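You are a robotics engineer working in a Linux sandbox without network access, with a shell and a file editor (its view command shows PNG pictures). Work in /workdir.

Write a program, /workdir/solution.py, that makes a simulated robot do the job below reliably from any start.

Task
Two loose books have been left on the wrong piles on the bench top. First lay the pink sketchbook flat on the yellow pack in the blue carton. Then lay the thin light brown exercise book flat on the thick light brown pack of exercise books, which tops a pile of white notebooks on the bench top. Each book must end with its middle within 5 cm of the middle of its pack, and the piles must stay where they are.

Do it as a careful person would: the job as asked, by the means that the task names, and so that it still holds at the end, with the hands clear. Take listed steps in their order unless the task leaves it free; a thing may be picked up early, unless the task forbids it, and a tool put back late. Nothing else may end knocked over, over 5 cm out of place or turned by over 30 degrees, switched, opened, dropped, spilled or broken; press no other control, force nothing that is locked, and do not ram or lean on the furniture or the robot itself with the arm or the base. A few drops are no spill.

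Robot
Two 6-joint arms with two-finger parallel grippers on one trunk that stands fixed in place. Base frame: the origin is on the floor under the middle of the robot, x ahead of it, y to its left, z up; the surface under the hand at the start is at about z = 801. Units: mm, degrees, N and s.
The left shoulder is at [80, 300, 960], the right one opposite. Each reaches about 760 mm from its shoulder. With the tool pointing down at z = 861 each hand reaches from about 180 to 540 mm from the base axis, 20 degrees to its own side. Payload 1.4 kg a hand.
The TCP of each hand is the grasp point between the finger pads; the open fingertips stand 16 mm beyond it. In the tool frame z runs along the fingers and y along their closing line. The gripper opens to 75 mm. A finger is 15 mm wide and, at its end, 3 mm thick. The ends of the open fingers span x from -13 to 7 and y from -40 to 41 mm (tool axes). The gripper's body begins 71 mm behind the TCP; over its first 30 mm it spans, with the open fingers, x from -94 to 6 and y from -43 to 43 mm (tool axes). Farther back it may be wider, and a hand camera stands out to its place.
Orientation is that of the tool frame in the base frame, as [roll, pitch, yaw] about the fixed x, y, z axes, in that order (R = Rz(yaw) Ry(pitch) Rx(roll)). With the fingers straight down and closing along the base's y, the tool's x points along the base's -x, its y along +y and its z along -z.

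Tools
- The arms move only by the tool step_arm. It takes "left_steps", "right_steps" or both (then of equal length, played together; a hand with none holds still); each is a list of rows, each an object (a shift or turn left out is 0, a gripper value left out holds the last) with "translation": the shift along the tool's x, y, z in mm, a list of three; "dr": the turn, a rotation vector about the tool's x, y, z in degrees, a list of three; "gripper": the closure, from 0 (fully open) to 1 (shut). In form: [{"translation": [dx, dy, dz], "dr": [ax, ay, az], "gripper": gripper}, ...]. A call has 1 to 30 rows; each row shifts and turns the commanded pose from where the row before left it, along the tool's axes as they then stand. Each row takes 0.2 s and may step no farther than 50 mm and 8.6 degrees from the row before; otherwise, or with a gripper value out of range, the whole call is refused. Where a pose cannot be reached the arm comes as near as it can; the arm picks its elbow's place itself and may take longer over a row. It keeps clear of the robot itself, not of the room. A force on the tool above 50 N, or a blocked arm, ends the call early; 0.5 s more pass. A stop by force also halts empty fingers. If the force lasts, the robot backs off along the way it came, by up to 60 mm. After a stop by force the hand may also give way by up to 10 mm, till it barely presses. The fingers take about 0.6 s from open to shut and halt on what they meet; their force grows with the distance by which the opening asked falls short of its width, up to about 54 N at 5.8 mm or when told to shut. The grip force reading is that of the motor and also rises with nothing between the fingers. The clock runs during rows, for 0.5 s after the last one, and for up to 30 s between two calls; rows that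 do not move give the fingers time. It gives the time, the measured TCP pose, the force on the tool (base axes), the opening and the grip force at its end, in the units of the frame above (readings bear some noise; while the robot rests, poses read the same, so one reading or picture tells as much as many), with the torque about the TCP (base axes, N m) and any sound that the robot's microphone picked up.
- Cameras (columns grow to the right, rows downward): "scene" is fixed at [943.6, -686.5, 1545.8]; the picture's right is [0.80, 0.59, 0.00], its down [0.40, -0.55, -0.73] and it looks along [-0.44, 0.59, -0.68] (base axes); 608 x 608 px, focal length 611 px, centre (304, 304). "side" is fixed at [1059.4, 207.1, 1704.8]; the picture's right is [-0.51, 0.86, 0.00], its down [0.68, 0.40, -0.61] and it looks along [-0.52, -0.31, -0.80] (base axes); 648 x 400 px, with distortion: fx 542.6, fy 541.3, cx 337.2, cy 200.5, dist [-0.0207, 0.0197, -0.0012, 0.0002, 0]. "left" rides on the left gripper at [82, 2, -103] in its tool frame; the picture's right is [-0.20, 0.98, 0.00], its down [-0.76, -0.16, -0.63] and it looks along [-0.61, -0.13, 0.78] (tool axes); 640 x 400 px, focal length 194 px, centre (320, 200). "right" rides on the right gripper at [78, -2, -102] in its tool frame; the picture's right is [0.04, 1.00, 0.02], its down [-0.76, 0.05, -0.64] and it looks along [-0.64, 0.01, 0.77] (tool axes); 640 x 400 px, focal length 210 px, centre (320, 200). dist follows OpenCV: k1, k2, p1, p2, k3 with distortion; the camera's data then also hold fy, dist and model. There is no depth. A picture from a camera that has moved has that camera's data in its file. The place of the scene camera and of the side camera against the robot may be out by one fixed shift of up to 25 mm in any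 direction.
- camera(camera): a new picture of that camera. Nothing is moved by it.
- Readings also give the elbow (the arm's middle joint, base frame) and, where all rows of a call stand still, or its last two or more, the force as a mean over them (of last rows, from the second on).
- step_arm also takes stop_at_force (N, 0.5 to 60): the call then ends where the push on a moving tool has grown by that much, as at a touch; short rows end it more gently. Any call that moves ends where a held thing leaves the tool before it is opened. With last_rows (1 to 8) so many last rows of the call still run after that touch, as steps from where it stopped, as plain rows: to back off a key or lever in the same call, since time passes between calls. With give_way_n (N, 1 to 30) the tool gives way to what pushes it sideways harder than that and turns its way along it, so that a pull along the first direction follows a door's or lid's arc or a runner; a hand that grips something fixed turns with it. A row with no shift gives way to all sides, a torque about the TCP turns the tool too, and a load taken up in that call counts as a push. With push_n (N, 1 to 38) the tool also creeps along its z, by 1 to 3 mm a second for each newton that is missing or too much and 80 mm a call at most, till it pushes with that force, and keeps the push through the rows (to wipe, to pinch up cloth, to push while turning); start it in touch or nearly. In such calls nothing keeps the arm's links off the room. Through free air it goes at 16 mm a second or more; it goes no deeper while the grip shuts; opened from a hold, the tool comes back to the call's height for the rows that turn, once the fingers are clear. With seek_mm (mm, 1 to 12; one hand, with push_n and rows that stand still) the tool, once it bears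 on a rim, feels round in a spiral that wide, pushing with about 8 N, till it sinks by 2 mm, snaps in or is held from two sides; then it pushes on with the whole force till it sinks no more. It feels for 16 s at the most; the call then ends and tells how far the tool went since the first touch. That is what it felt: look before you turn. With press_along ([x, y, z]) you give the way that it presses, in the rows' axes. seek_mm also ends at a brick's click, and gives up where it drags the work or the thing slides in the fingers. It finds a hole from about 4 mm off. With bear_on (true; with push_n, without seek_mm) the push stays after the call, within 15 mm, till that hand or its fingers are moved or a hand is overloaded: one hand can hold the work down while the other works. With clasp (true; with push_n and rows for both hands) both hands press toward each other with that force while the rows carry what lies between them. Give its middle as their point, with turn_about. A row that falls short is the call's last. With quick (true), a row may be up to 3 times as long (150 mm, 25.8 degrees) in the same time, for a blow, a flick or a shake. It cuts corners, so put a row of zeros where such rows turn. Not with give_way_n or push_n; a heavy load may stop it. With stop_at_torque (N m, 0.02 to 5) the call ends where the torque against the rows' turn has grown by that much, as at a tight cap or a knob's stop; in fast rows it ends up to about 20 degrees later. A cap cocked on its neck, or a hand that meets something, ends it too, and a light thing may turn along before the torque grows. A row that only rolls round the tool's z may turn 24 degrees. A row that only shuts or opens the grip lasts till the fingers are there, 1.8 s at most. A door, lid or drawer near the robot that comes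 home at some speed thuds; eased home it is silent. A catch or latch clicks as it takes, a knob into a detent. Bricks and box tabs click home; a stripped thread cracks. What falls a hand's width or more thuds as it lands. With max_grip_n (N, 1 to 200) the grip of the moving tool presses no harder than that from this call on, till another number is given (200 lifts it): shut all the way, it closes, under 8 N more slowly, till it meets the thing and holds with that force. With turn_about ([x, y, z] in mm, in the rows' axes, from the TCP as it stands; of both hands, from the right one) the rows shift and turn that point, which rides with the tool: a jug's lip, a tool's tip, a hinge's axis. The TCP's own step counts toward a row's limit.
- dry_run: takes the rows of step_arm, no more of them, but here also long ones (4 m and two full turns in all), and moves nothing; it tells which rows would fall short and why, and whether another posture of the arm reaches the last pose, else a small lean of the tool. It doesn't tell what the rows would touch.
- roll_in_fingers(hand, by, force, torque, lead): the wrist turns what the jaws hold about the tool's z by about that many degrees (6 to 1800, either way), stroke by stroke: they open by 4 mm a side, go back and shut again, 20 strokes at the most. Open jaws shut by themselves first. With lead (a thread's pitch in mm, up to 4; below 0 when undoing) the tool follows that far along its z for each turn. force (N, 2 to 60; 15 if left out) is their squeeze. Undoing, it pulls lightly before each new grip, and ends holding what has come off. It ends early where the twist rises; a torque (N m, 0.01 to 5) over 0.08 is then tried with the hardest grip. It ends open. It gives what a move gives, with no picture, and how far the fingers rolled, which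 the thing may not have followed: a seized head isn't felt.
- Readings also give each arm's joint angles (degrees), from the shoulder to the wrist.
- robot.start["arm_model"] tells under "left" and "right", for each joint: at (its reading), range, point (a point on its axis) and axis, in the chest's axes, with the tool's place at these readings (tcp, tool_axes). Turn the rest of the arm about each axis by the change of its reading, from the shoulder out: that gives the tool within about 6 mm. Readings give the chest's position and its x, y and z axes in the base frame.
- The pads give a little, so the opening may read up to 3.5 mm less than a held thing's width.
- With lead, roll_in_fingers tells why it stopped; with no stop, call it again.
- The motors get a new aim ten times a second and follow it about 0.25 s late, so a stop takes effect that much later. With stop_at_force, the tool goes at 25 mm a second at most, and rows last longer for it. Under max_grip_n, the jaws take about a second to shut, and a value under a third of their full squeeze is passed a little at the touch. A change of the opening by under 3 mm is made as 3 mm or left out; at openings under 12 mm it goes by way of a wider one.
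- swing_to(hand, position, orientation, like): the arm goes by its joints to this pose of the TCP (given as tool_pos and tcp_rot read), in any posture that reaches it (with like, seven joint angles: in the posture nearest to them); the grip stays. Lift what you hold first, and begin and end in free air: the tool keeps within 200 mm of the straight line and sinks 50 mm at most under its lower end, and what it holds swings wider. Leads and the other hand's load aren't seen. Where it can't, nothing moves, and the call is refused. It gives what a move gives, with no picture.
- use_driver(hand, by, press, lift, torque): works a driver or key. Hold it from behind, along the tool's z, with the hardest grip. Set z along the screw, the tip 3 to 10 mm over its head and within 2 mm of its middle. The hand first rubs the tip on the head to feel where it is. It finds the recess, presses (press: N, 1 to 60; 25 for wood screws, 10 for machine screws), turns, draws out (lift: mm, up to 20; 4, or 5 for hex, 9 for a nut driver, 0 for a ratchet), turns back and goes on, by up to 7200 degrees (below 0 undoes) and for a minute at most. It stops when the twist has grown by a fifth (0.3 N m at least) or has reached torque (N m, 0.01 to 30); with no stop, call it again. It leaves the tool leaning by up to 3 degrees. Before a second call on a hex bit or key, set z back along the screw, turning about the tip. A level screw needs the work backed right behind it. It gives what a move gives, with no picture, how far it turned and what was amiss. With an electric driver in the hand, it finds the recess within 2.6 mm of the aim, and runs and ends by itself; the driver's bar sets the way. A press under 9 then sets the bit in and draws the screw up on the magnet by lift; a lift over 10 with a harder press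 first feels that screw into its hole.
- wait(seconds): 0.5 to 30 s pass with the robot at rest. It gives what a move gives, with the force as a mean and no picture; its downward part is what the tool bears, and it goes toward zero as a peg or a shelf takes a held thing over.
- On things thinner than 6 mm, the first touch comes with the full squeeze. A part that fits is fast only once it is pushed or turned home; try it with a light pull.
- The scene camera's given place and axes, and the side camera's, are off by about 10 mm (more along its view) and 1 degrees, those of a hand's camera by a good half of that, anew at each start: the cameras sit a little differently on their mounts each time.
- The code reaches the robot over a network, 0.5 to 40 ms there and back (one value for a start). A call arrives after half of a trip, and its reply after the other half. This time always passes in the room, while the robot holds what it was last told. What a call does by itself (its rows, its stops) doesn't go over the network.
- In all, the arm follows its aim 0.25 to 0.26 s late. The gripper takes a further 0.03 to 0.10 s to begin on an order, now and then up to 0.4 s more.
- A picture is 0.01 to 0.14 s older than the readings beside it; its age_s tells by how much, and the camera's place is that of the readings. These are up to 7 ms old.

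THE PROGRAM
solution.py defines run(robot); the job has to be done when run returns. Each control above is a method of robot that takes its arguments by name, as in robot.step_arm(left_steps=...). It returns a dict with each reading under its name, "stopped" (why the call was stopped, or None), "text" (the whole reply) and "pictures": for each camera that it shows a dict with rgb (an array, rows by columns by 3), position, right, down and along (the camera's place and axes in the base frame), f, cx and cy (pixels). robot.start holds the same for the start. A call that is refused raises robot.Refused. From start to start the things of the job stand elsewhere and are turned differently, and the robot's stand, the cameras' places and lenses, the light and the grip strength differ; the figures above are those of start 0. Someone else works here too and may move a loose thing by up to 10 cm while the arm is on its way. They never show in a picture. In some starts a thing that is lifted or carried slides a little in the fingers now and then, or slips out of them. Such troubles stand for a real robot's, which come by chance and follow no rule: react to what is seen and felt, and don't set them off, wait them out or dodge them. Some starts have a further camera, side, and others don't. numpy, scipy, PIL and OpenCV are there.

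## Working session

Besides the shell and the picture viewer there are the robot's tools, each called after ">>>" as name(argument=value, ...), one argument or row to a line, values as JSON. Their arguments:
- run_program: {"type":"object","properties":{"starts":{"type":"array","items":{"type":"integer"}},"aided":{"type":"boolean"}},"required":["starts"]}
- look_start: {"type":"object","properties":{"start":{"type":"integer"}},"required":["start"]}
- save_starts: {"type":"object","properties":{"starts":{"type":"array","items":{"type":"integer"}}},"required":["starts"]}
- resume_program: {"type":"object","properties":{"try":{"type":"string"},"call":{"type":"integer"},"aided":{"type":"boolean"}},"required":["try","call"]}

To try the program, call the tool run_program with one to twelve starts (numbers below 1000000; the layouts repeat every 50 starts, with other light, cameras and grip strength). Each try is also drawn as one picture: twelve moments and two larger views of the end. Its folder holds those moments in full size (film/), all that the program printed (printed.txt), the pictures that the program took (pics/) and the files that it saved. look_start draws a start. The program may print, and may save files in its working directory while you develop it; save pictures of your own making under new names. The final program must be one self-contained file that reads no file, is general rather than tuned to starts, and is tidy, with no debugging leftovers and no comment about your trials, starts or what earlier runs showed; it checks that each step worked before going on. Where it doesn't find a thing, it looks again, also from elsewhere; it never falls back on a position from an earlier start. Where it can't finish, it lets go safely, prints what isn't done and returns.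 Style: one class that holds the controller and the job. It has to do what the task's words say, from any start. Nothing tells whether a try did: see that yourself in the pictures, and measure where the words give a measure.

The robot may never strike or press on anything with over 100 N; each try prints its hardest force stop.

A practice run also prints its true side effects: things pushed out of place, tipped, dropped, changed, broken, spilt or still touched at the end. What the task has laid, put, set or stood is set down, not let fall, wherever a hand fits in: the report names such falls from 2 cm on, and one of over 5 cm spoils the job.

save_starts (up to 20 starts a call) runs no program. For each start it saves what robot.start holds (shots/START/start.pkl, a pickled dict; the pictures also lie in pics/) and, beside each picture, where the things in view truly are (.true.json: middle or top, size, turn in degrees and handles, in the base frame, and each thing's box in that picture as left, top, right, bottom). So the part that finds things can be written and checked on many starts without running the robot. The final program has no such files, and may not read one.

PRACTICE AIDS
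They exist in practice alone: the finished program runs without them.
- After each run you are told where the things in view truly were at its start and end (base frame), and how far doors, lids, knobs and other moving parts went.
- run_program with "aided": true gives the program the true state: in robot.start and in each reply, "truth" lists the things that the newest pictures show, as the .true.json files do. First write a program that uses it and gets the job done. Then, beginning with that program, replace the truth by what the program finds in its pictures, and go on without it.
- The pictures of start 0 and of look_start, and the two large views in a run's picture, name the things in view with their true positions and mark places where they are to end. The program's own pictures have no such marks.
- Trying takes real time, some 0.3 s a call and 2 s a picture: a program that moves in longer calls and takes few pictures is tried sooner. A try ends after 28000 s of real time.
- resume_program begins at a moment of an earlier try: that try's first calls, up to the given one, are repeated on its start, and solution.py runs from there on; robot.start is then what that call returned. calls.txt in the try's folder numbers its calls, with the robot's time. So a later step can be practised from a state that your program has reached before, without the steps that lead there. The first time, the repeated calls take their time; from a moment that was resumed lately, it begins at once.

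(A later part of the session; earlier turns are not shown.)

```bash
cd /workdir/dev && cat p2_see.py
```

```text
class BookJob:
    """The controller and the job."""

    def __init__(self, robot):
        self.robot = robot
        self.readings = robot.start
        self.fixed_cameras = [name for name in ("scene", "side") if name in robot.start["pictures"]]
        self.estimate = np.zeros(sum(len(slots) for slots in SLOTS.values()))
        self.covariance = np.eye(len(self.estimate))
        for camera in self.fixed_cameras:
            self.assume(camera, np.zeros(6), FIXED_CAMERA_DOUBT)
        self.aligned = set()
        self.seen = {}
        self.held = self.pinched = None
        self.tried = []
        self.grey = {}
        self.arms = {hand: SimpleNamespace(mount=np.zeros(3), error=(np.zeros(3), np.eye(3)), gap=FULL_GAP)
                     for hand in HANDS}

    # ---- the estimate ----

    def assume(self, name, values, doubt):
        """Set the leading values of a thing or camera and forget what was known of them."""
        slots = SLOTS[name][:len(values)]
        self.estimate[slots] = values
        self.covariance[slots, :] = 0
        self.covariance[:, slots] = 0
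        self.covariance[slots, slots] = np.square(doubt)

    def box(self, name, estimate=None):
        values = (self.estimate if estimate is None else estimate)[SLOTS[name]]
        return SimpleNamespace(top=values[:3], yaw=values[3], size=values[6:], thickness=THINGS[name].size[2],
                               axes=spin((*values[4:6], 0)) @ turn("z", values[3]))

    def bench_z(self):
        return np.median([self.box(name).top[2] - THINGS[name].height for name in PACKS if name in self.seen]
                         or [ROUGH_BENCH_Z])

    def nearest_pack(self, box):
        return min((name for name in PACKS if name in self.seen), default=None,
                   key=lambda name: beyond_rim(self.box(name), box.top))

    def pack_under(self, book):
        """The pack on which the book lies flat, or None."""
        box = self.box(book)
        name = self.nearest_pack(box)
        if not name or book == self.held or slope_of(-box.axes[:, 2]) < 85:
            return None
        pack = self.box(name)
        return name if beyond_rim(pack, box.top) < 0 and abs(box.top[2] - box.thickness - pack.top[2]) < 14 else None

    # ---- seeing ----

    def read_pose(self, hand):
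        return (np.array(self.readings[hand + "_tool_pos"]),
                Rotation.from_euler("xyz", self.readings[hand + "_tcp_rot"], degrees=True).as_matrix())

    def view(self, camera, picture=None):
        """A picture, new unless given, with its camera's place and a mask for each colour."""
        picture = picture or self.robot.camera(camera=camera)["pictures"][camera]
        rgb, focal = picture["rgb"], np.array([picture["f"], picture.get("fy", picture["f"])])
        if "dist" in picture:
            lens = np.array([[focal[0], 0, picture["cx"]], [0, focal[1], picture["cy"]], [0, 0, 1]])
            rgb = cv2.undistort(rgb, lens, np.asarray(picture["dist"], float))
        rgb = rgb.astype(np.float32)
        smooth = cv2.GaussianBlur(rgb, (0, 0), 1.0)
        light = smooth.mean(axis=2)
        chroma = np.log(smooth[..., ::2] + 4) - np.log(smooth[..., 1:2] + 4)
        if camera not in self.grey:
            plain = (light > 0.8 * np.median(light)) & (np.abs(chroma).max(axis=2) < 0.3)
            self.grey[camera] = np.median(chroma[plain], axis=0)
        chroma -= self.grey[camera]
        hue, saturation = np.degrees(np.arctan2(chroma[..., 1], chroma[..., 0])), length(chroma)
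        lit = light > 0.35 * np.percentile(light, 95)
        masks = {colour: lit & (hue > low) & (hue < high) & (saturation > pale) & (saturation < deep)
                 for colour, (low, high, pale, deep) in COLOURS.items()}
        axes = np.array([picture["right"], picture["down"], picture["along"]], float).T
        pivot = position = np.array(picture["position"], float)
        if camera in HANDS:
            pivot, position = self.read_pose(camera)[0], position + axes @ self.arms[camera].mount
        return SimpleNamespace(camera=camera, rgb=cv2.GaussianBlur(rgb, (0, 0), 0.7), light=light, masks=masks,
                               lit=lit.astype(np.float32), faces={}, position=position, pivot=pivot, axes=axes, focal=focal,
                               centre=np.array([picture["cx"], picture["cy"]]))

    def calibrate_mount(self, hand, views):
        """Find where the hand's camera truly sits from the outline of the open fingers; the last view is current."""
        last, (position, axes) = views[-1], self.read_pose(hand)
        points, normals = [], []
        for side in (1, -1):
            outline = (position + (OPEN_FINGER_OUTLINE * (1, side, 1)) @ axes.T - last.position) @ last.axes
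            pixels = to_pixels(last, outline)
            for k, (dx, dy) in enumerate(np.diff(pixels, axis=0)):
                for share in np.linspace(0.1, 0.9, 6):
                    points.append(outline[k] + share * (outline[k + 1] - outline[k]))
                    normals.append(side * np.array([dy, -dx]) / math.hypot(dx, dy))
        best = np.zeros(3)
        for step, reach in ((1.5, 2.5), (0.3, 1.5)):
            steps = np.arange(-9, 10) * step
            shifts = best + grid(steps, steps, 1.8 * steps)
            pixels, across = to_pixels(last, np.array(points) - shifts[:, None]), reach * np.array(normals)
            contrast = sum(np.tanh(2 * np.log((sample(view.light, pixels + across) + 8)
                                              / (sample(view.light, pixels - across) + 8))) for view in views)
            best = shifts[contrast.mean(axis=1).argmax()]
        self.arms[hand].mount = best
        last.position = last.position + last.axes @ best

    def in_camera(self, view, points, estimate=None):
        error = (self.estimate if estimate is None else estimate)[SLOTS[view.camera]]
        return ((points - view.pivot - error[:3]) @ spin(error[3:]) + view.pivot - view.position) @ view.axes

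    def project(self, view, points, estimate=None):
        return to_pixels(view, self.in_camera(view, points, estimate))

    def face_mask(self, view, name):
        """Pixels with the thing's colour and the brightness of its top, which leaves out its darker sides."""
        if name not in view.faces:
            mask = view.masks[THINGS[name].colour]
            region = mask
            if name in self.seen:
                box = self.box(name)
                spots = grid(np.linspace(-0.5, 0.5, 25), np.linspace(-0.5, 0.5, 25)) * box.size
                pixels = self.project(view, on_face(box, spots))
                columns, rows = pixels[in_picture(view, pixels)].astype(int).T
                hits = mask[rows, columns]
                if hits.sum() > 25:
                    region = rows[hits], columns[hits]
            floor = 0.74 * np.percentile(view.light[region], 70) if mask.any() else 0
            view.faces[name] = (mask & (view.light > floor)).astype(np.float32)
        return view.faces[name]

    def align(self, view):
        """Turn a camera roughly so that the known things fall on their colours."""
        spots, normals = rim_points(10)
        rims = []
        for name in self.seen:
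            box = self.box(name)
            rings = [self.in_camera(view, on_face(box, spots * box.size + offset * normals)) for offset in (-10, 10)]
            rims.append((cv2.blur(self.face_mask(view, name), (5, 5)), rings))
        best, widest = np.zeros(3), 10.0 if view.camera in HANDS else 4.5
        for reach in (widest, widest / 5):
            steps = np.linspace(-reach, reach, 15)
            spins = best + grid(steps, steps, 0.7 * steps[1::3])
            matrices = Rotation.from_rotvec(spins, degrees=True).as_matrix()
            score = -2 * (length(spins) / widest) ** 2
            for mask, rings in rims:
                inner, outer = (to_pixels(view, ring @ matrices) for ring in rings)
                score += ((sample(mask, inner) - sample(mask, outer)) * in_picture(view, outer)).sum(axis=1)
            best = spins[score.argmax()]
        slots = SLOTS[view.camera]
        before = spin(self.estimate[slots[3:]])
        after = before @ spin(view.axes @ best)
        self.estimate[slots[:3]] += (before - after) @ (view.position - view.pivot)
        self.estimate[slots[3:]] = spin_between(np.eye(3), after)
        self.aligned.add(view.camera)
        view.faces.clear()

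    def behind(self, view, points, names):
        """Which of the points lie in line with one of these things, as the camera sees them."""
        error = self.estimate[SLOTS[view.camera]]
        eye = view.pivot + error[:3] + spin(error[3:]) @ (view.position - view.pivot)
        hidden = np.zeros(points.shape[:-1], bool)
        for box in map(self.box, names):
            source, rays = (eye - box.top) @ box.axes, (points - eye) @ box.axes
            for depth in (0, box.thickness):
                hits = source[:2] - rays[..., :2] * (source[2] + depth) / rays[..., 2:]
                hidden |= (np.abs(hits) < box.size / 2 + 5).all(axis=-1)
        return hidden

    def search(self, name, views, origin, normal, reach):
        """The place in a plane where the thing's outline fits its colour best, and the fit (0 to 1) there and at
        the place known so far."""
        cell, thing = 4.0, THINGS[name]
        low, high = np.clip([origin[:2] - reach, origin[:2] + reach], *BENCH_AREA)
        flat = np.dstack(np.meshgrid(*(np.arange(a, b + cell, cell) + cell / 2 for a, b in zip(low, high))))

        def height(places):
            return origin[2] - (places - origin[:2]) @ normal[:2] / normal[2]

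        points = np.dstack([flat, height(flat)])
        others = [other for other in self.seen if other != name]
        screens = [other for other in others if other in GOALS or THINGS[other].colour == thing.colour]
        faces, weights, unsure = [], [], np.ones(flat.shape[:2], np.float32)
        for view in views:
            pixels = self.project(view, points)
            hidden = self.behind(view, points, screens) | ~in_picture(view, pixels)
            faces.append(sample(self.face_mask(view, name), pixels) * ~hidden)
            weights.append(0.01 + sample(view.lit, pixels) * ~hidden)
            unsure *= np.maximum(sample(view.masks[thing.colour].astype(np.float32), pixels), hidden)
        colour = 0.3 * np.max(faces, axis=0) + 0.7 * np.average(faces, axis=0, weights=weights)
        inside = np.maximum(colour, 0.6 * unsure)
        spots, normals = rim_points(12)
        rim = spots * thing.size[:2]
        inner, outer = np.vstack([rim - 6 * normals, 0.6 * rim[::3]]), rim + 6 * normals

        def mean(image, ring, places):
            turned = np.exp(1j * np.radians(places[:, 2:])) * (ring @ (1, 1j))
            return sample(image, (np.dstack([turned.real, turned.imag]) + places[:, None, :2] - low) / cell).mean(axis=1)

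        def fit(places, evidence=0.15):
            return ((mean(inside, inner, places) - 0.6 * mean(colour, outer, places))
                    * (mean(colour, inner, places) >= evidence))

        known = fit(self.estimate[None, SLOTS[name][[0, 1, 3]]], 0.0)[0]
        near = cv2.blur(inside, (31, 31)) * (cv2.blur(colour, (51, 51)) > 0.04)
        for other in others:
            if name in PACKS and other in PACKS:
                near[beyond_rim(self.box(other), points) < 60] = 0
        middles = flat[::3, ::3][near[::3, ::3] >= max(0.75 * near.max(), 0.2)][:800]
        if not len(middles):
            return None, 0.0, known
        places = np.vstack([np.c_[middles, np.full(len(middles), yaw)] for yaw in range(0, 180, 6)])
        steps = np.arange(-6, 7, 2)
        places = (places[np.argsort(-fit(places))[:8], None] + grid(steps, steps, steps / 2)).reshape(-1, 3)
        fits = fit(places)
        best = places[fits.argmax()]
        return np.array([*best[:2], height(best[:2]), best[2]]), fits.max(), known

    def discover(self, name, views):
        """Search for a thing whose place is not known, and tell whether it was found."""
        thing = THINGS[name]
        middle, reach, heights, tilt = BENCH_AREA.mean(axis=0), 700.0, [thing.height], 0.2
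        if name in GOALS and self.aligned:
            heights, tilt = STRAY_HEIGHTS, 10.0
        elif COVERED_BY.get(name) in self.seen and not self.pinched:
            middle, reach = self.box(COVERED_BY[name]).top[:2], 220.0
        origins = [np.r_[middle, self.bench_z() + height] for height in heights]
        place, fit, _ = max((self.search(name, views, origin, UP, reach) for origin in origins), key=lambda each: each[1])
        if fit > 0.5:
            self.assume(name, (*place, 0, 0, *thing.size[:2]), (60, 60, 20, 20, tilt, tilt, 1.5, 1.5))
            self.seen[name] = 0.0
        return fit > 0.5

    def follow(self, name, views):
        """Search round a thing's known place, and tell whether it lies elsewhere."""
        box = self.box(name)
        place, fit, known = self.search(name, views, box.top, box.axes[:, 2], 260.0)
        moved = fit > max(0.55, known + 0.12)
        if moved:
            place[3] = box.yaw + wrap(place[3] - box.yaw, 180 if np.ptp(box.size) > 15 else 90)
            self.assume(name, place, (30, 30, 8, 15))
        return moved

    def relocate(self, views, names=THINGS):
        """Find things that are not known yet, or that lie elsewhere than thought; tell whether there were any."""
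        changes = [self.follow(name, views) if name in self.seen else self.discover(name, views) for name in names]
        for view in views:
            view.faces.clear()
        return any(changes)

    def find_edges(self, view, name, reach):
        """Points of the thing's top edges within `reach` pixels of where they are expected."""
        box, (spots, normals) = self.box(name), rim_points(16)
        rim = spots * box.size
        pixels = self.project(view, on_face(box, rim))
        along = self.project(view, on_face(box, rim + normals[:, ::-1] * (-1, 1))) - pixels
        outward = self.project(view, on_face(box, rim + normals)) - pixels
        across = along[:, ::-1] * (-1, 1) / (length(along)[:, None] + 1e-9)
        across *= np.sign((across * outward).sum(axis=1))[:, None]
        usable = in_picture(view, pixels, 6)
        usable &= ~self.behind(view, on_face(box, rim - 5 * normals), (GOALS.keys() & self.seen) - {name})
        offsets = np.arange(-reach - 6, reach + 6.1, 0.5)
        lines = pixels[:, None] + offsets[:, None] * across[:, None]
        face = sample(self.face_mask(view, name), lines)
        slope = length(np.gradient(sample(view.rgb, lines), axis=1))
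        before, after = np.roll(slope, 1, axis=1), np.roll(slope, -1, axis=1)
        step = np.mean([np.roll(face, k, axis=1) - np.roll(face, -k, axis=1) for k in range(3, 9)], axis=0)
        peaks = (slope >= before) & (slope > after) & (slope > 1.5) & (step > 0.55) & (np.abs(offsets) <= reach)
        merit = np.where(peaks & in_picture(view, lines), 2 + step - 0.3 * np.abs(offsets) / reach, 0)
        rows = np.flatnonzero(usable & merit.any(axis=1))
        at = rows, merit[rows].argmax(axis=1)
        found = offsets[at[1]] + 0.25 * (before[at] - after[at]) / (before[at] + after[at] - 2 * slope[at])
        return SimpleNamespace(view=view, name=name, rows=rows, spots=spots[rows], across=across[rows],
                               pixels=pixels[rows] + found[:, None] * across[rows])

    def edge_misses(self, edges, estimate):
        box = self.box(edges.name, estimate)
        expected = self.project(edges.view, on_face(box, edges.spots * box.size), estimate)
        return ((edges.pixels - expected) * edges.across).sum(axis=1)

    def refine(self, views, prior):
        """Fit things and cameras to the edges in the views, and return the covariance that results."""
        stiffness = np.linalg.inv(self.covariance)
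        nudges = 0.01 * np.eye(len(prior))
        for reach in (14, 10, 7, 5, 4, 3):
            matrix, vector = stiffness.copy(), stiffness @ (prior - self.estimate)
            agreeing = {name: set() for name in self.seen}
            for view, name in itertools.product(views, agreeing):
                edges = self.find_edges(view, name, reach)
                if len(edges.rows) < 4:
                    continue
                slots = np.r_[SLOTS[name], SLOTS[view.camera]]
                misses = self.edge_misses(edges, self.estimate)
                slopes = np.array([misses - self.edge_misses(edges, self.estimate + nudges[k]) for k in slots]) / 0.01
                weighted = slopes * 0.5 / (1 + (misses / (0.4 * reach)) ** 2) ** 2
                matrix[np.ix_(slots, slots)] += weighted @ slopes.T
                vector[slots] += weighted @ misses
                agreeing[name].update(edges.rows[np.abs(misses) < 1.5])
            for book in GOALS:
                pack = book in agreeing and self.pack_under(book)
                if pack:
                    link = (nudges[SLOTS[book][2]] - nudges[SLOTS[pack][2]]) / 0.01
                    matrix += np.outer(link, link)
                    vector += link * (THINGS[book].size[2] - link @ self.estimate)
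            self.estimate += np.linalg.solve(matrix, vector)
        self.seen.update({name: len(rows) / 64 for name, rows in agreeing.items()})
        return np.linalg.inv(matrix)

    def update(self, views):
        """Bring the estimate up to date with these views. `seen` then tells the share of each outline they show."""
        for name in self.seen:
            slots = SLOTS[name][[0, 1, 3]]
            self.covariance[slots, slots] += np.square((8, 8, 4) if name in GOALS else (2, 2, 1))
        for view in views:
            if view.camera in HANDS:
                self.assume(view.camera, np.zeros(6), HAND_DOUBT)
                self.aligned.discard(view.camera)
        cameras = np.concatenate([SLOTS[view.camera] for view in views])
        camera_prior = self.estimate[cameras]
        trusted = [view for view in views if view.camera in self.aligned]
        if trusted:
            self.relocate(trusted, [book for book in GOALS if book in self.seen])
        for view in views:
            if len(self.seen) < 2:
                self.relocate([view])
        for view in views:
            if view.camera not in self.aligned:
                self.align(view)
        for final in (False, False, True):
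            prior = self.estimate.copy()
            prior[cameras] = camera_prior
            covariance = self.refine(views, prior)
            if final or not self.relocate(views):
                break
        self.covariance = covariance

    def look(self, hand):
        """Look with the hand's camera and the fixed ones, and learn where the hand truly is."""
        self.update([self.view(camera) for camera in (*self.fixed_cameras, hand)])
        error, axes = self.estimate[SLOTS[hand]], self.read_pose(hand)[1]
        self.arms[hand].error = error[:3] @ axes, axes.T @ spin(error[3:]) @ axes
```

```bash
cd /workdir/dev && cat p3_move.py p4_plan.py
```

```text
    # ---- moving ----

    def reset_aim(self, hand):
        """Set the motors' aim, which cannot be read, to the pose that the hand has."""
        arm, readings = self.arms[hand], self.readings
        arm.aim = self.read_pose(hand)
        arm.joints = arm_joints(hand, arm.aim)
        arm.lead, arm.force = np.zeros(6), np.zeros(3)
        with contextlib.suppress(self.robot.Refused):
            self.readings = self.robot.swing_to(hand=hand, position=readings[hand + "_tool_pos"],
                                                orientation=readings[hand + "_tcp_rot"],
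                                                like=readings[hand + "_joint angles"])

    def drive(self, hand, path, gap=None, force=None):
        """Follow a path of joint angles while the gap and the force at the fingertips go over to new values.

        The motors aim beyond the path by what friction and the force take from the soft joints."""
        arm, rows = self.arms[hand], []
        gaps = np.linspace(arm.gap, arm.gap if gap is None else gap, len(path) + 1)[1:]
        forces = np.linspace(arm.force, arm.force if force is None else force, len(path) + 1)[1:]
        for joints, opening, push in zip(path, gaps, forces):
            arm.lead = np.clip(arm.lead + 3 * (joints - arm.joints), np.minimum(arm.lead, -JOINT_FRICTION),
                               np.maximum(arm.lead, JOINT_FRICTION))
            arm.joints, arm.gap, arm.force = joints, opening, push
            motors = np.clip(joints + arm.lead + joint_give(hand, joints, push), JOINT_LOW, JOINT_HIGH)
            for aim in straight_path(arm.aim, arm_pose(hand, motors), 48, 8.4):
                rows.append({"translation": ((aim[0] - arm.aim[0]) @ arm.aim[1]).tolist(),
                             "dr": spin_between(arm.aim[1], aim[1]).tolist(), "gripper": float(1 - opening / FULL_GAP)})
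                arm.aim = aim
        for first in range(0, len(rows), 30):
            self.readings = self.robot.step_arm(**{hand + "_steps": rows[first:first + 30]})
            if self.readings["stopped"] or "out of reach" in self.readings["text"]:
                self.reset_aim(hand)
                raise RuntimeError(f"the {hand} arm fell short: {self.readings['stopped'] or 'out of reach'}")

    def as_read(self, hand, pose):
        """What the tool's pose reads when it truly is `pose`."""
        shift, rotation = self.arms[hand].error
        axes = pose[1] @ rotation.T
        return pose[0] - axes @ shift, axes

    def true_pose(self, hand):
        (position, axes), (shift, rotation) = self.read_pose(hand), self.arms[hand].error
        return position + axes @ shift, axes @ rotation

    def move(self, hand, pose, step=20.0, gap=None, force=None):
        poses = straight_path(arm_pose(hand, self.arms[hand].joints), self.as_read(hand, pose), step, step / 4)
        self.drive(hand, [arm_joints(hand, each) for each in poses], gap, force)

    def grip(self, hand, gap):
        """Set the gap, give the fingers time and return the gap that they reach."""
        self.arms[hand].gap = gap
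        self.drive(hand, [self.arms[hand].joints] * 3)
        return self.readings[hand + "_finger_gap"]

    def shortfall(self, hand):
        return length(self.read_pose(hand)[0] - arm_pose(hand, self.arms[hand].joints)[0])

    def settle(self, hand, within=3.0):
        """Push the motors' aim on until the joints have got where they should be."""
        arm = self.arms[hand]
        for _ in range(5):
            if self.shortfall(hand) < within:
                return
            missing = arm.joints - arm_joints(hand, self.read_pose(hand))
            arm.lead = np.clip(arm.lead + missing, -JOINT_FRICTION - 1, JOINT_FRICTION + 1)
            self.drive(hand, [arm.joints] * 2)
        if self.shortfall(hand) > 2.5 * within:
            raise RuntimeError(f"the {hand} hand rests on something")

    def swing(self, hand, *postures, gap=None):
        """Go through these joint angles, in free air."""
        path = [self.arms[hand].joints]
        for joints in postures:
            count = len(straight_path(arm_pose(hand, path[-1]), arm_pose(hand, joints), 36, 7))
            path.extend(np.linspace(path[-1], joints, count + 1)[1:])
        self.drive(hand, path[1:], gap, np.zeros(3))

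    def reach_out(self, hand, pose, gap):
        """Bring the tucked hand down to a pose near the piles."""
        joints = arm_joints(hand, pose)
        self.swing(hand, (joints[0], *TUCKED), raised(hand, joints), joints, gap=gap)

    def withdraw(self, hand):
        """Take the hand up and back from the piles."""
        joints = self.arms[hand].joints
        self.swing(hand, raised(hand, joints), (joints[0], *TUCKED), gap=FULL_GAP)

    # ---- planning ----

    def clearance(self, poses, gap, ignore=()):
        """Least distance of the hand from the bench, the things, and the wider piles and carton under the packs."""
        points = np.vstack([hand_points(pose, gap) for pose in poses])
        least = points[:, 2].min() - self.bench_z()
        for name in self.seen:
            box = self.box(name)
            aside, above = beyond_rim(box, points), points[:, 2] - box.top[2]
            if name not in ignore:
                least = min(least, np.maximum(aside, above).min())
            if name in PACKS:
                least = min(least, np.maximum(aside - 42, above + 40).min())
        return least

    def obstacles(self, book, pack):
        """Points on the things that stand in the way of the book when it lies on this pack."""
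        higher = [other for other in map(self.box, set(self.seen) - {book}) if other.top[2] > pack.top[2] + 3]
        return np.vstack([self.box("yellow pack").top + BASKET_HANDLE,
                          *(on_face(other, rim_points(9)[0] * other.size) for other in higher)])

    def setback_cost(self, pose):
        """The cost of going again to a pose like one that was tried before."""
        return sum(30 * max(1 - length(pose[0] - other[0]) / 100 - length(spin_between(pose[1], other[1])) / 60, 0)
                   for other in self.tried)

    def pinch_cost(self, book, hand, poses):
        """The cost of how tight it is to take or leave a book by these poses; infinite if it cannot be done."""
        if joint_margin(hand, poses.inside, poses.front, poses.shut, poses.look) < 5:
            return np.inf
        path = [poses.look, poses.front, *straight_path(poses.front, poses.inside, 16, 90)]
        clearance = self.clearance(path, PINCH_GAP, [book])
        return tightness_cost(clearance) + self.setback_cost(poses.inside) if clearance > LEAST_ROOM else np.inf

    def grasps(self, book, box):
        """Ways to pinch the book at the place `box` where it stands out over its pack, the best first."""
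        pack, goal = self.box(self.nearest_pack(box)), self.box(GOALS[book])
        entries, normals = rim_points(23)
        angles = [angle for angle in range(0, 360, 10) if abs(wrap(box.yaw + angle)) < 75]
        found = []
        for angle, roll, pitch in itertools.product(angles, (90, -90), (10, 17, 24, 31, 38)):
            heading = wrap(box.yaw + angle)
            ahead, aside = turn("z", angle)[:2, :2].T
            spots = entries * box.size + BITE * ahead
            insets = (box.size / 2 - np.abs(spots)).min(axis=1)
            usable = (normals @ ahead < -0.5) & (insets > 10) & (beyond_rim(pack, on_face(box, spots)) > 0)
            spots, insets = spots[usable], insets[usable]
            tips, droops = on_face(box, spots), droop(book, spots)
            low = tips[:, None] + points_below_book(heading, pitch, roll)
            room = beyond_rim(pack, low).min(axis=1)
            offsets = length(ways_out(goal, low + goal.top - box.top, FINGER_ROOM)).min(axis=1)
            costs = (0.12 * np.abs(spots @ aside) + 150 * length(droops) + 1.2 * np.maximum(18 - insets, 0)
                     + 0.7 * pitch)
            for k, hand in itertools.product(np.flatnonzero(room > LEAST_ROOM), HANDS):
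                bend = abs(heading - bearing(tips[k] - arm_base(hand)))
                if bend < 60:
                    cost = costs[k] + 0.15 * bend + 2 * (roll * HANDS[hand] < 0) + 0.03 * length(tips[k] - arm_base(hand))
                    found.append(SimpleNamespace(cost=cost, promise=cost + offset_cost(offsets[k]) + tightness_cost(room[k]), hand=hand, roll=roll,
                                                 spot=spots[k], angle=angle, pitch=pitch, droop=droops[k], floor=pack.top[2]))
        return sorted(found, key=lambda grasp: grasp.promise)

    def plan_lay(self, book, grasp, start, pack):
        """The poses that carry the pinched book from `start` and set it down on the pack, or None.

        The lower finger has to come down beside the pack, or it would drag the book along as it leaves."""
        hand, box, goal = grasp.hand, self.box(book), self.box(pack)
        direct, present = bearing(goal.top - arm_base(hand)), bearing(start[1][:, 2])
        obstacles, ways = self.obstacles(book, goal), []
        for pitch, heading in itertools.product((6, 12, 19, 26), present + np.arange(-90, 91, 10)):
            axes = turn("z", heading - grasp.angle)
            low = goal.top + axes[:, :2] @ grasp.spot + points_below_book(heading, pitch, grasp.roll)
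            offsets = ways_out(goal, low, FINGER_ROOM)
            for offset in offsets[beyond_rim(goal, goal.top + offsets) < -28]:
                place = placed(box, goal.top + offset + UP * box.thickness, heading - grasp.angle)
                cost = (0.6 * pitch + 0.1 * abs(heading - present) + 0.05 * abs(heading - direct)
                        + offset_cost(length(offset)) + 0.3 * max(25 - beyond_rim(place, obstacles).min(), 0))
                ways.append((cost, pitch, place))
        best, least = None, np.inf
        for cost, pitch, place in sorted(ways, key=lambda way: way[0]):
            if cost > least - 1:
                break
            plan = pinch_poses(grasp, place, pitch)
            plan.cost = cost + self.pinch_cost(book, hand, plan)
            if plan.cost >= least:
                continue
            plan.over = shifted(plan.shut, CARRY_HEIGHT * UP - 20 * level(plan.shut[1][:, 2]))
            height = fingertip(plan.over)[2] + max(grasp.floor - goal.top[2], 0)
            plan.lift = tip_pose(level(fingertip(start)) + height * UP, tool_axes(present, pitch, grasp.roll))
            path = [plan.lift, *straight_path(plan.lift, plan.over, 40, 15)]
            if joint_margin(hand, *path) > 5 and self.clearance(path, box.thickness, [book]) > 6:
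                best, least = plan, plan.cost
        return best

    def plan_grasp(self, book, box, limit=np.inf):
        """The best grasp that takes the book from the place `box` to its pack, or None."""
        tried, found = set(), []
        for grasp in self.grasps(book, box):
            kind = (grasp.hand, grasp.roll, grasp.angle // 20, *np.round(grasp.spot / 30))
            if grasp.promise > limit or len(found) == 5:
                break
            if kind in tried:
                continue
            poses = pinch_poses(grasp, box, grasp.pitch)
            grasp.cost += self.pinch_cost(book, grasp.hand, poses)
            if grasp.cost < np.inf:
                tried.add(kind)
                grasp.lay = self.plan_lay(book, grasp, poses.shut, GOALS[book])
                if grasp.lay:
                    grasp.cost += grasp.lay.cost
                    found.append(grasp)
        return cheapest(found)

    def stroke_cost(self, book, stroke):
        """The cost of how tight a stroke is; infinite if it cannot be done."""
        poses = [stroke.look] + [shifted(stroke.down, 5 * UP + share * stroke.shift) for share in (0, 0.5, 1)]
        if any(joint_margin(stroke.hand, pose) < 10 for pose in poses):
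            return np.inf
        box, points = self.box(book), hand_points(stroke.down, stroke.gap)
        if beyond_rim(box, points[points[:, 2] < box.top[2] - 2]).min(initial=np.inf) < PUSH_RUN_UP:
            return np.inf
        clearance = self.clearance(poses, stroke.gap, [book])
        return tightness_cost(clearance + 2) + self.setback_cost(stroke.down) if clearance > 5 else np.inf

    def plan_stroke(self, book, spot, normal, distance):
        """How to push the book's edge in at `spot`, and where that leaves the book; else None.

        One finger rests on the book and so holds the other at the height of its edge, clear of the pack."""
        box, pack = self.box(book), self.box(self.pack_under(book))
        edge, inward = on_face(box, spot), -box.axes[:, :2] @ normal
        place, shift = pushed(box, edge, distance * inward), (distance + PUSH_RUN_UP) * inward
        if beyond_rim(pack, place.top) > -25 or beyond_rim(place, self.obstacles(book, pack)).min() < 8:
            return None
        outer = edge - PUSH_RUN_UP * inward - box.thickness / 2 * UP
        options = []
        for hand, span, skew in itertools.product(HANDS, PUSH_SPANS, range(-48, 49, 8)):
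            direct = bearing(edge - arm_base(hand))
            bend = wrap(bearing(inward) + 90 - direct, 180) + skew
            across, gap = turn("z", skew) @ inward, span / math.cos(math.radians(skew))
            inner = outer + gap * across + box.thickness / 2 * UP + np.outer((0, 1), shift)
            loads = PUSH_PRESS * (inner - pack.top) + BOOK_WEIGHT * ([box.top, place.top] - pack.top)
            forward = -loads[:, 0].min() / (PUSH_PRESS + BOOK_WEIGHT + PACK_WEIGHT)
            if (gap > FULL_GAP or forward > TIPPING_LOAD or beyond_rim(pack, inner).max() > -5
                    or beyond_rim(box, inner[0]) > -13):
                continue
            for pitch in range(20, 41, 4):
                if -inward @ towards(direct + bend) > math.tan(math.radians(pitch)):
                    continue
                roll = math.degrees(box.thickness / 2 / gap / math.cos(math.radians(pitch)))
                axes = tool_axes(direct + bend, pitch, math.copysign(roll, across @ towards(direct + bend + 90)))
                down = (outer + inner[0]) / 2 - axes @ FINGERTIP_CORNER, axes
                cost = (0.4 * abs(skew) + 0.5 * abs(pitch - 36) + 0.1 * abs(bend) + 0.2 * distance + max(forward - 5, 0)
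                        + 5 * (10 - box.thickness))
                options.append(SimpleNamespace(cost=cost, hand=hand, gap=gap, down=down, shift=shift, place=place,
                                               look=shifted(down, 80 * UP - 55 * level(axes[:, 2]))))
        for stroke in options:
            stroke.cost += self.stroke_cost(book, stroke)
        return cheapest(options)

    def plan_push(self, book, limit):
        """The best stroke that brings the book to its goal or lets it be pinched, or None."""
        if not self.pack_under(book):
            return None
        box, goal, best = self.box(book), self.box(GOALS[book]), None
        strokes = [self.plan_stroke(book, (normal / 2 + share * normal[::-1]) * box.size, normal, distance)
                   for normal in rim_points(1)[1] for share in (-0.41, -0.3, -0.15, 0, 0.15, 0.3, 0.41)
                   for distance in (25, 40, 55, 75, 95)]
        for stroke in sorted(filter(None, strokes), key=lambda stroke: stroke.cost):
            miss = length(level(stroke.place.top - goal.top))
            grasp = self.plan_grasp(book, stroke.place, limit - stroke.cost)
            stroke.cost += miss if miss < WELL_CENTRED else grasp.cost if grasp else np.inf
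            if stroke.cost < limit:
                best, limit = stroke, stroke.cost
        return best
```

```bash
cd /workdir/dev && cat p5_job.py
```

```text
    # ---- the job ----

    def survey(self, hands, swing=20.0, calibrate=False):
        """Look over the piles from high up with these hands, tuck them in, and look with the fixed cameras."""
        views = []
        for hand in hands:
            self.swing(hand, (-swing * HANDS[hand], *SURVEYING))
            views.append(self.view(hand))
            if calibrate:
                self.calibrate_mount(hand, [self.view(hand, self.robot.start["pictures"][hand]), views[-1]])
            self.swing(hand, (PARKING_SWING * HANDS[hand], *TUCKED))
        self.update([self.view(camera) for camera in self.fixed_cameras] + views)

    def find(self, book):
        """Make sure that the last look showed the book and its pack, and look from elsewhere if not."""
        for swing in (40.0, 0.0, 20.0, None):
            if self.seen.get(book, 0.0) > WELL_SEEN and GOALS[book] in self.seen:
                return True
            if swing is not None:
                self.seen.pop(book, None)
                self.survey(HANDS, swing)
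        return False

    def come_close(self, hand, book, pose, gap):
        """Bring the hand near the book and look; tell how far the book lies from where it was, or None if too far."""
        before = self.box(book)
        self.reach_out(hand, pose, gap)
        self.grip(hand, gap)
        self.look(hand)
        after = self.box(book)
        if length(after.top - before.top) > 15 or abs(after.yaw - before.yaw) > 8 or self.seen[book] < WELL_SEEN:
            return None
        return after.top - before.top

    def push(self, book, stroke):
        """Push the book along its pack by its edge."""
        hand = stroke.hand
        offset = self.come_close(hand, book, stroke.look, stroke.gap)
        if offset is None:
            return
        down, press = shifted(stroke.down, offset), -PUSH_PRESS * UP
        self.tried.append(down)
        self.move(hand, shifted(down, 35 * UP))
        self.move(hand, shifted(down, 16 * UP), 6)
        self.settle(hand)
        self.move(hand, down, 4)
        self.drive(hand, [self.arms[hand].joints] * 4, force=press)
        self.move(hand, shifted(down, stroke.shift), 4, force=press + PUSH_FORCE * stroke.shift / length(stroke.shift))
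        self.drive(hand, [self.arms[hand].joints] * 3, force=np.zeros(3))
        self.move(hand, shifted(down, 0.8 * stroke.shift + 35 * UP), 8)

    def holds(self, hand, book):
        return 1.5 < self.readings[hand + "_finger_gap"] < THINGS[book].size[2] + 6

    def look_at_grasp(self, book, grasp, hanging=True):
        """Look at the held book and the packs, and put into `grasp` how the book truly sits in the fingers."""
        pose = self.true_pose(grasp.hand)
        tip, heading, pitch = fingertip(pose), bearing(pose[1][:, 2]), slope_of(pose[1][:, 2])
        flat = turn("z", heading - grasp.angle)
        tilt = (spin_between(np.eye(3), pose[1] @ tool_axes(heading, 0, grasp.roll).T)
                + np.degrees(np.cross(UP, flat[:, :2] @ grasp.droop)))
        top = tip - spin(tilt) @ flat @ (*grasp.spot, -THINGS[book].size[2] / 2)
        self.assume(book, (*top, heading - grasp.angle, *tilt[:2]), (10, 10, 5, 6, 2.5, 2.5))
        self.update([self.view(camera) for camera in self.fixed_cameras])
        if self.seen[book] > 0.5:
            box = self.box(book)
            grasp.spot, grasp.angle = (tip - box.top) @ box.axes[:, :2], heading - box.yaw
            if hanging:
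                grasp.droop = grasp.droop - box.axes[2, :2] - downhill(grasp, pitch)

    def let_go(self, book, hand, poses):
        """Lower the pinched edge while the fingers open, and draw them out."""
        self.arms[hand].gap = THINGS[book].size[2] + 4
        self.move(hand, poses.inside, length(poses.shut[0] - poses.inside[0]) / 8, gap=PINCH_GAP, force=np.zeros(3))
        self.held = None
        self.assume(book, poses.place, LAID_DOUBT)
        self.move(hand, poses.front, 8)

    def pinch(self, book, grasp):
        """Take the book by the faces of its free edge, and tell whether it is held well."""
        hand = grasp.hand
        if self.come_close(hand, book, pinch_poses(grasp, self.box(book), grasp.pitch).look, PINCH_GAP) is None:
            return False
        poses = pinch_poses(grasp, self.box(book), grasp.pitch)
        self.tried.append(poses.inside)
        for pose in (poses.front, poses.inside):
            self.move(hand, pose, 8)
            self.settle(hand)
        self.move(hand, poses.shut, length(poses.shut[0] - poses.inside[0]) / 8, gap=0.0)
        self.grip(hand, 0.0)
        if self.holds(hand, book):
            self.held, self.pinched = book, poses
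            self.look_at_grasp(book, grasp, hanging=False)
            if (self.box(book).size / 2 - np.abs(grasp.spot)).min() > 4:
                return True
        self.let_go(book, hand, poses)
        return False

    def lay(self, book, grasp):
        """Carry the book over, look where it hangs over its pack, and set it down far edge first."""
        hand = grasp.hand
        plan = self.plan_lay(book, grasp, self.true_pose(hand), GOALS[book]) or grasp.lay
        for stage, step, near in (("lift", 10, 8), ("over", 20, 25)):
            for _ in range(3):
                pose = getattr(plan, stage)
                self.move(hand, pose, step, force=BOOK_WEIGHT * UP)
                self.settle(hand, 8)
                if not self.holds(hand, book):
                    raise RuntimeError(f"the {book} slipped out")
                self.look_at_grasp(book, grasp)
                plan = self.plan_lay(book, grasp, pose, GOALS[book]) or plan
                if length(fingertip(getattr(plan, stage)) - fingertip(pose)) < near:
                    break
        self.move(hand, plan.shut, 6)
        self.let_go(book, hand, plan)

    def back_off(self, hand):
        """Take a held book back to where it was pinched; else draw the fingers out and forget a book that fell."""
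        if self.held and self.holds(hand, self.held):
            pose, back = self.true_pose(hand), self.pinched.shut
            height = max(pose[0][2], back[0][2]) + CARRY_HEIGHT
            for position, axes in (pose, back):
                self.move(hand, (level(position) + height * UP, axes), force=BOOK_WEIGHT * UP)
            self.move(hand, back, 6)
            self.let_go(self.held, hand, self.pinched)
        else:
            self.seen.pop(self.held, None)
            self.held, pose = None, self.true_pose(hand)
            self.grip(hand, min(self.readings[hand + "_finger_gap"] + 10, FULL_GAP))
            self.move(hand, shifted(pose, -50 * pose[1][:, 2]), 8, force=np.zeros(3))

    def get_free(self, hand):
        """Back off after trouble, a second time if the first is cut short."""
        try:
            self.back_off(hand)
        except RuntimeError:
            self.back_off(hand)

    def distance_from_goal(self, book):
        if self.seen.get(book, 0.0) < WELL_SEEN or self.pack_under(book) != GOALS[book]:
            return np.inf
        return length(level(self.box(book).top - self.box(GOALS[book]).top))

    def put_right(self, book):
        """Work on the book, one action and one look at a time, until it is seen to lie on its pack."""
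        self.tried = []
        for _ in range(8):
            if not self.find(book) or self.distance_from_goal(book) < WELL_CENTRED:
                break
            grasp = self.plan_grasp(book, self.box(book))
            limit = grasp.cost if grasp else np.inf
            stroke = self.plan_push(book, limit) if limit > EASY_GRASP else None
            if not (stroke or grasp):
                print(f"The hands cannot get at the {book}.")
                break
            hand = (stroke or grasp).hand
            try:
                if stroke:
                    self.push(book, stroke)
                elif self.pinch(book, grasp):
                    self.lay(book, grasp)
            except RuntimeError as trouble:
                print(f"Starting over: {trouble}.")
                self.get_free(hand)
            self.withdraw(hand)
            self.survey([hand])
        return self.distance_from_goal(book) < CENTRED

    def run(self):
        """Lay the books in their order, go over both once more, and report what is not done."""
        try:
            for hand in HANDS:
                self.reset_aim(hand)
                (x, y, z), axes = self.read_pose(hand)
                self.move(hand, (np.array([min(x - 10, 300), y, max(z, 1000)]), axes), 30)
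            self.survey(HANDS, calibrate=True)
            for book in 2 * list(GOALS):
                if not self.put_right(book):
                    break
        except (RuntimeError, self.robot.Refused) as trouble:
            print(f"Giving up: {trouble}.")
        for book, pack in GOALS.items():
            if self.distance_from_goal(book) >= CENTRED:
                print(f"Not done: the {book} does not lie flat on the middle of the {pack}.")


def run(robot):
    BookJob(robot).run()
```

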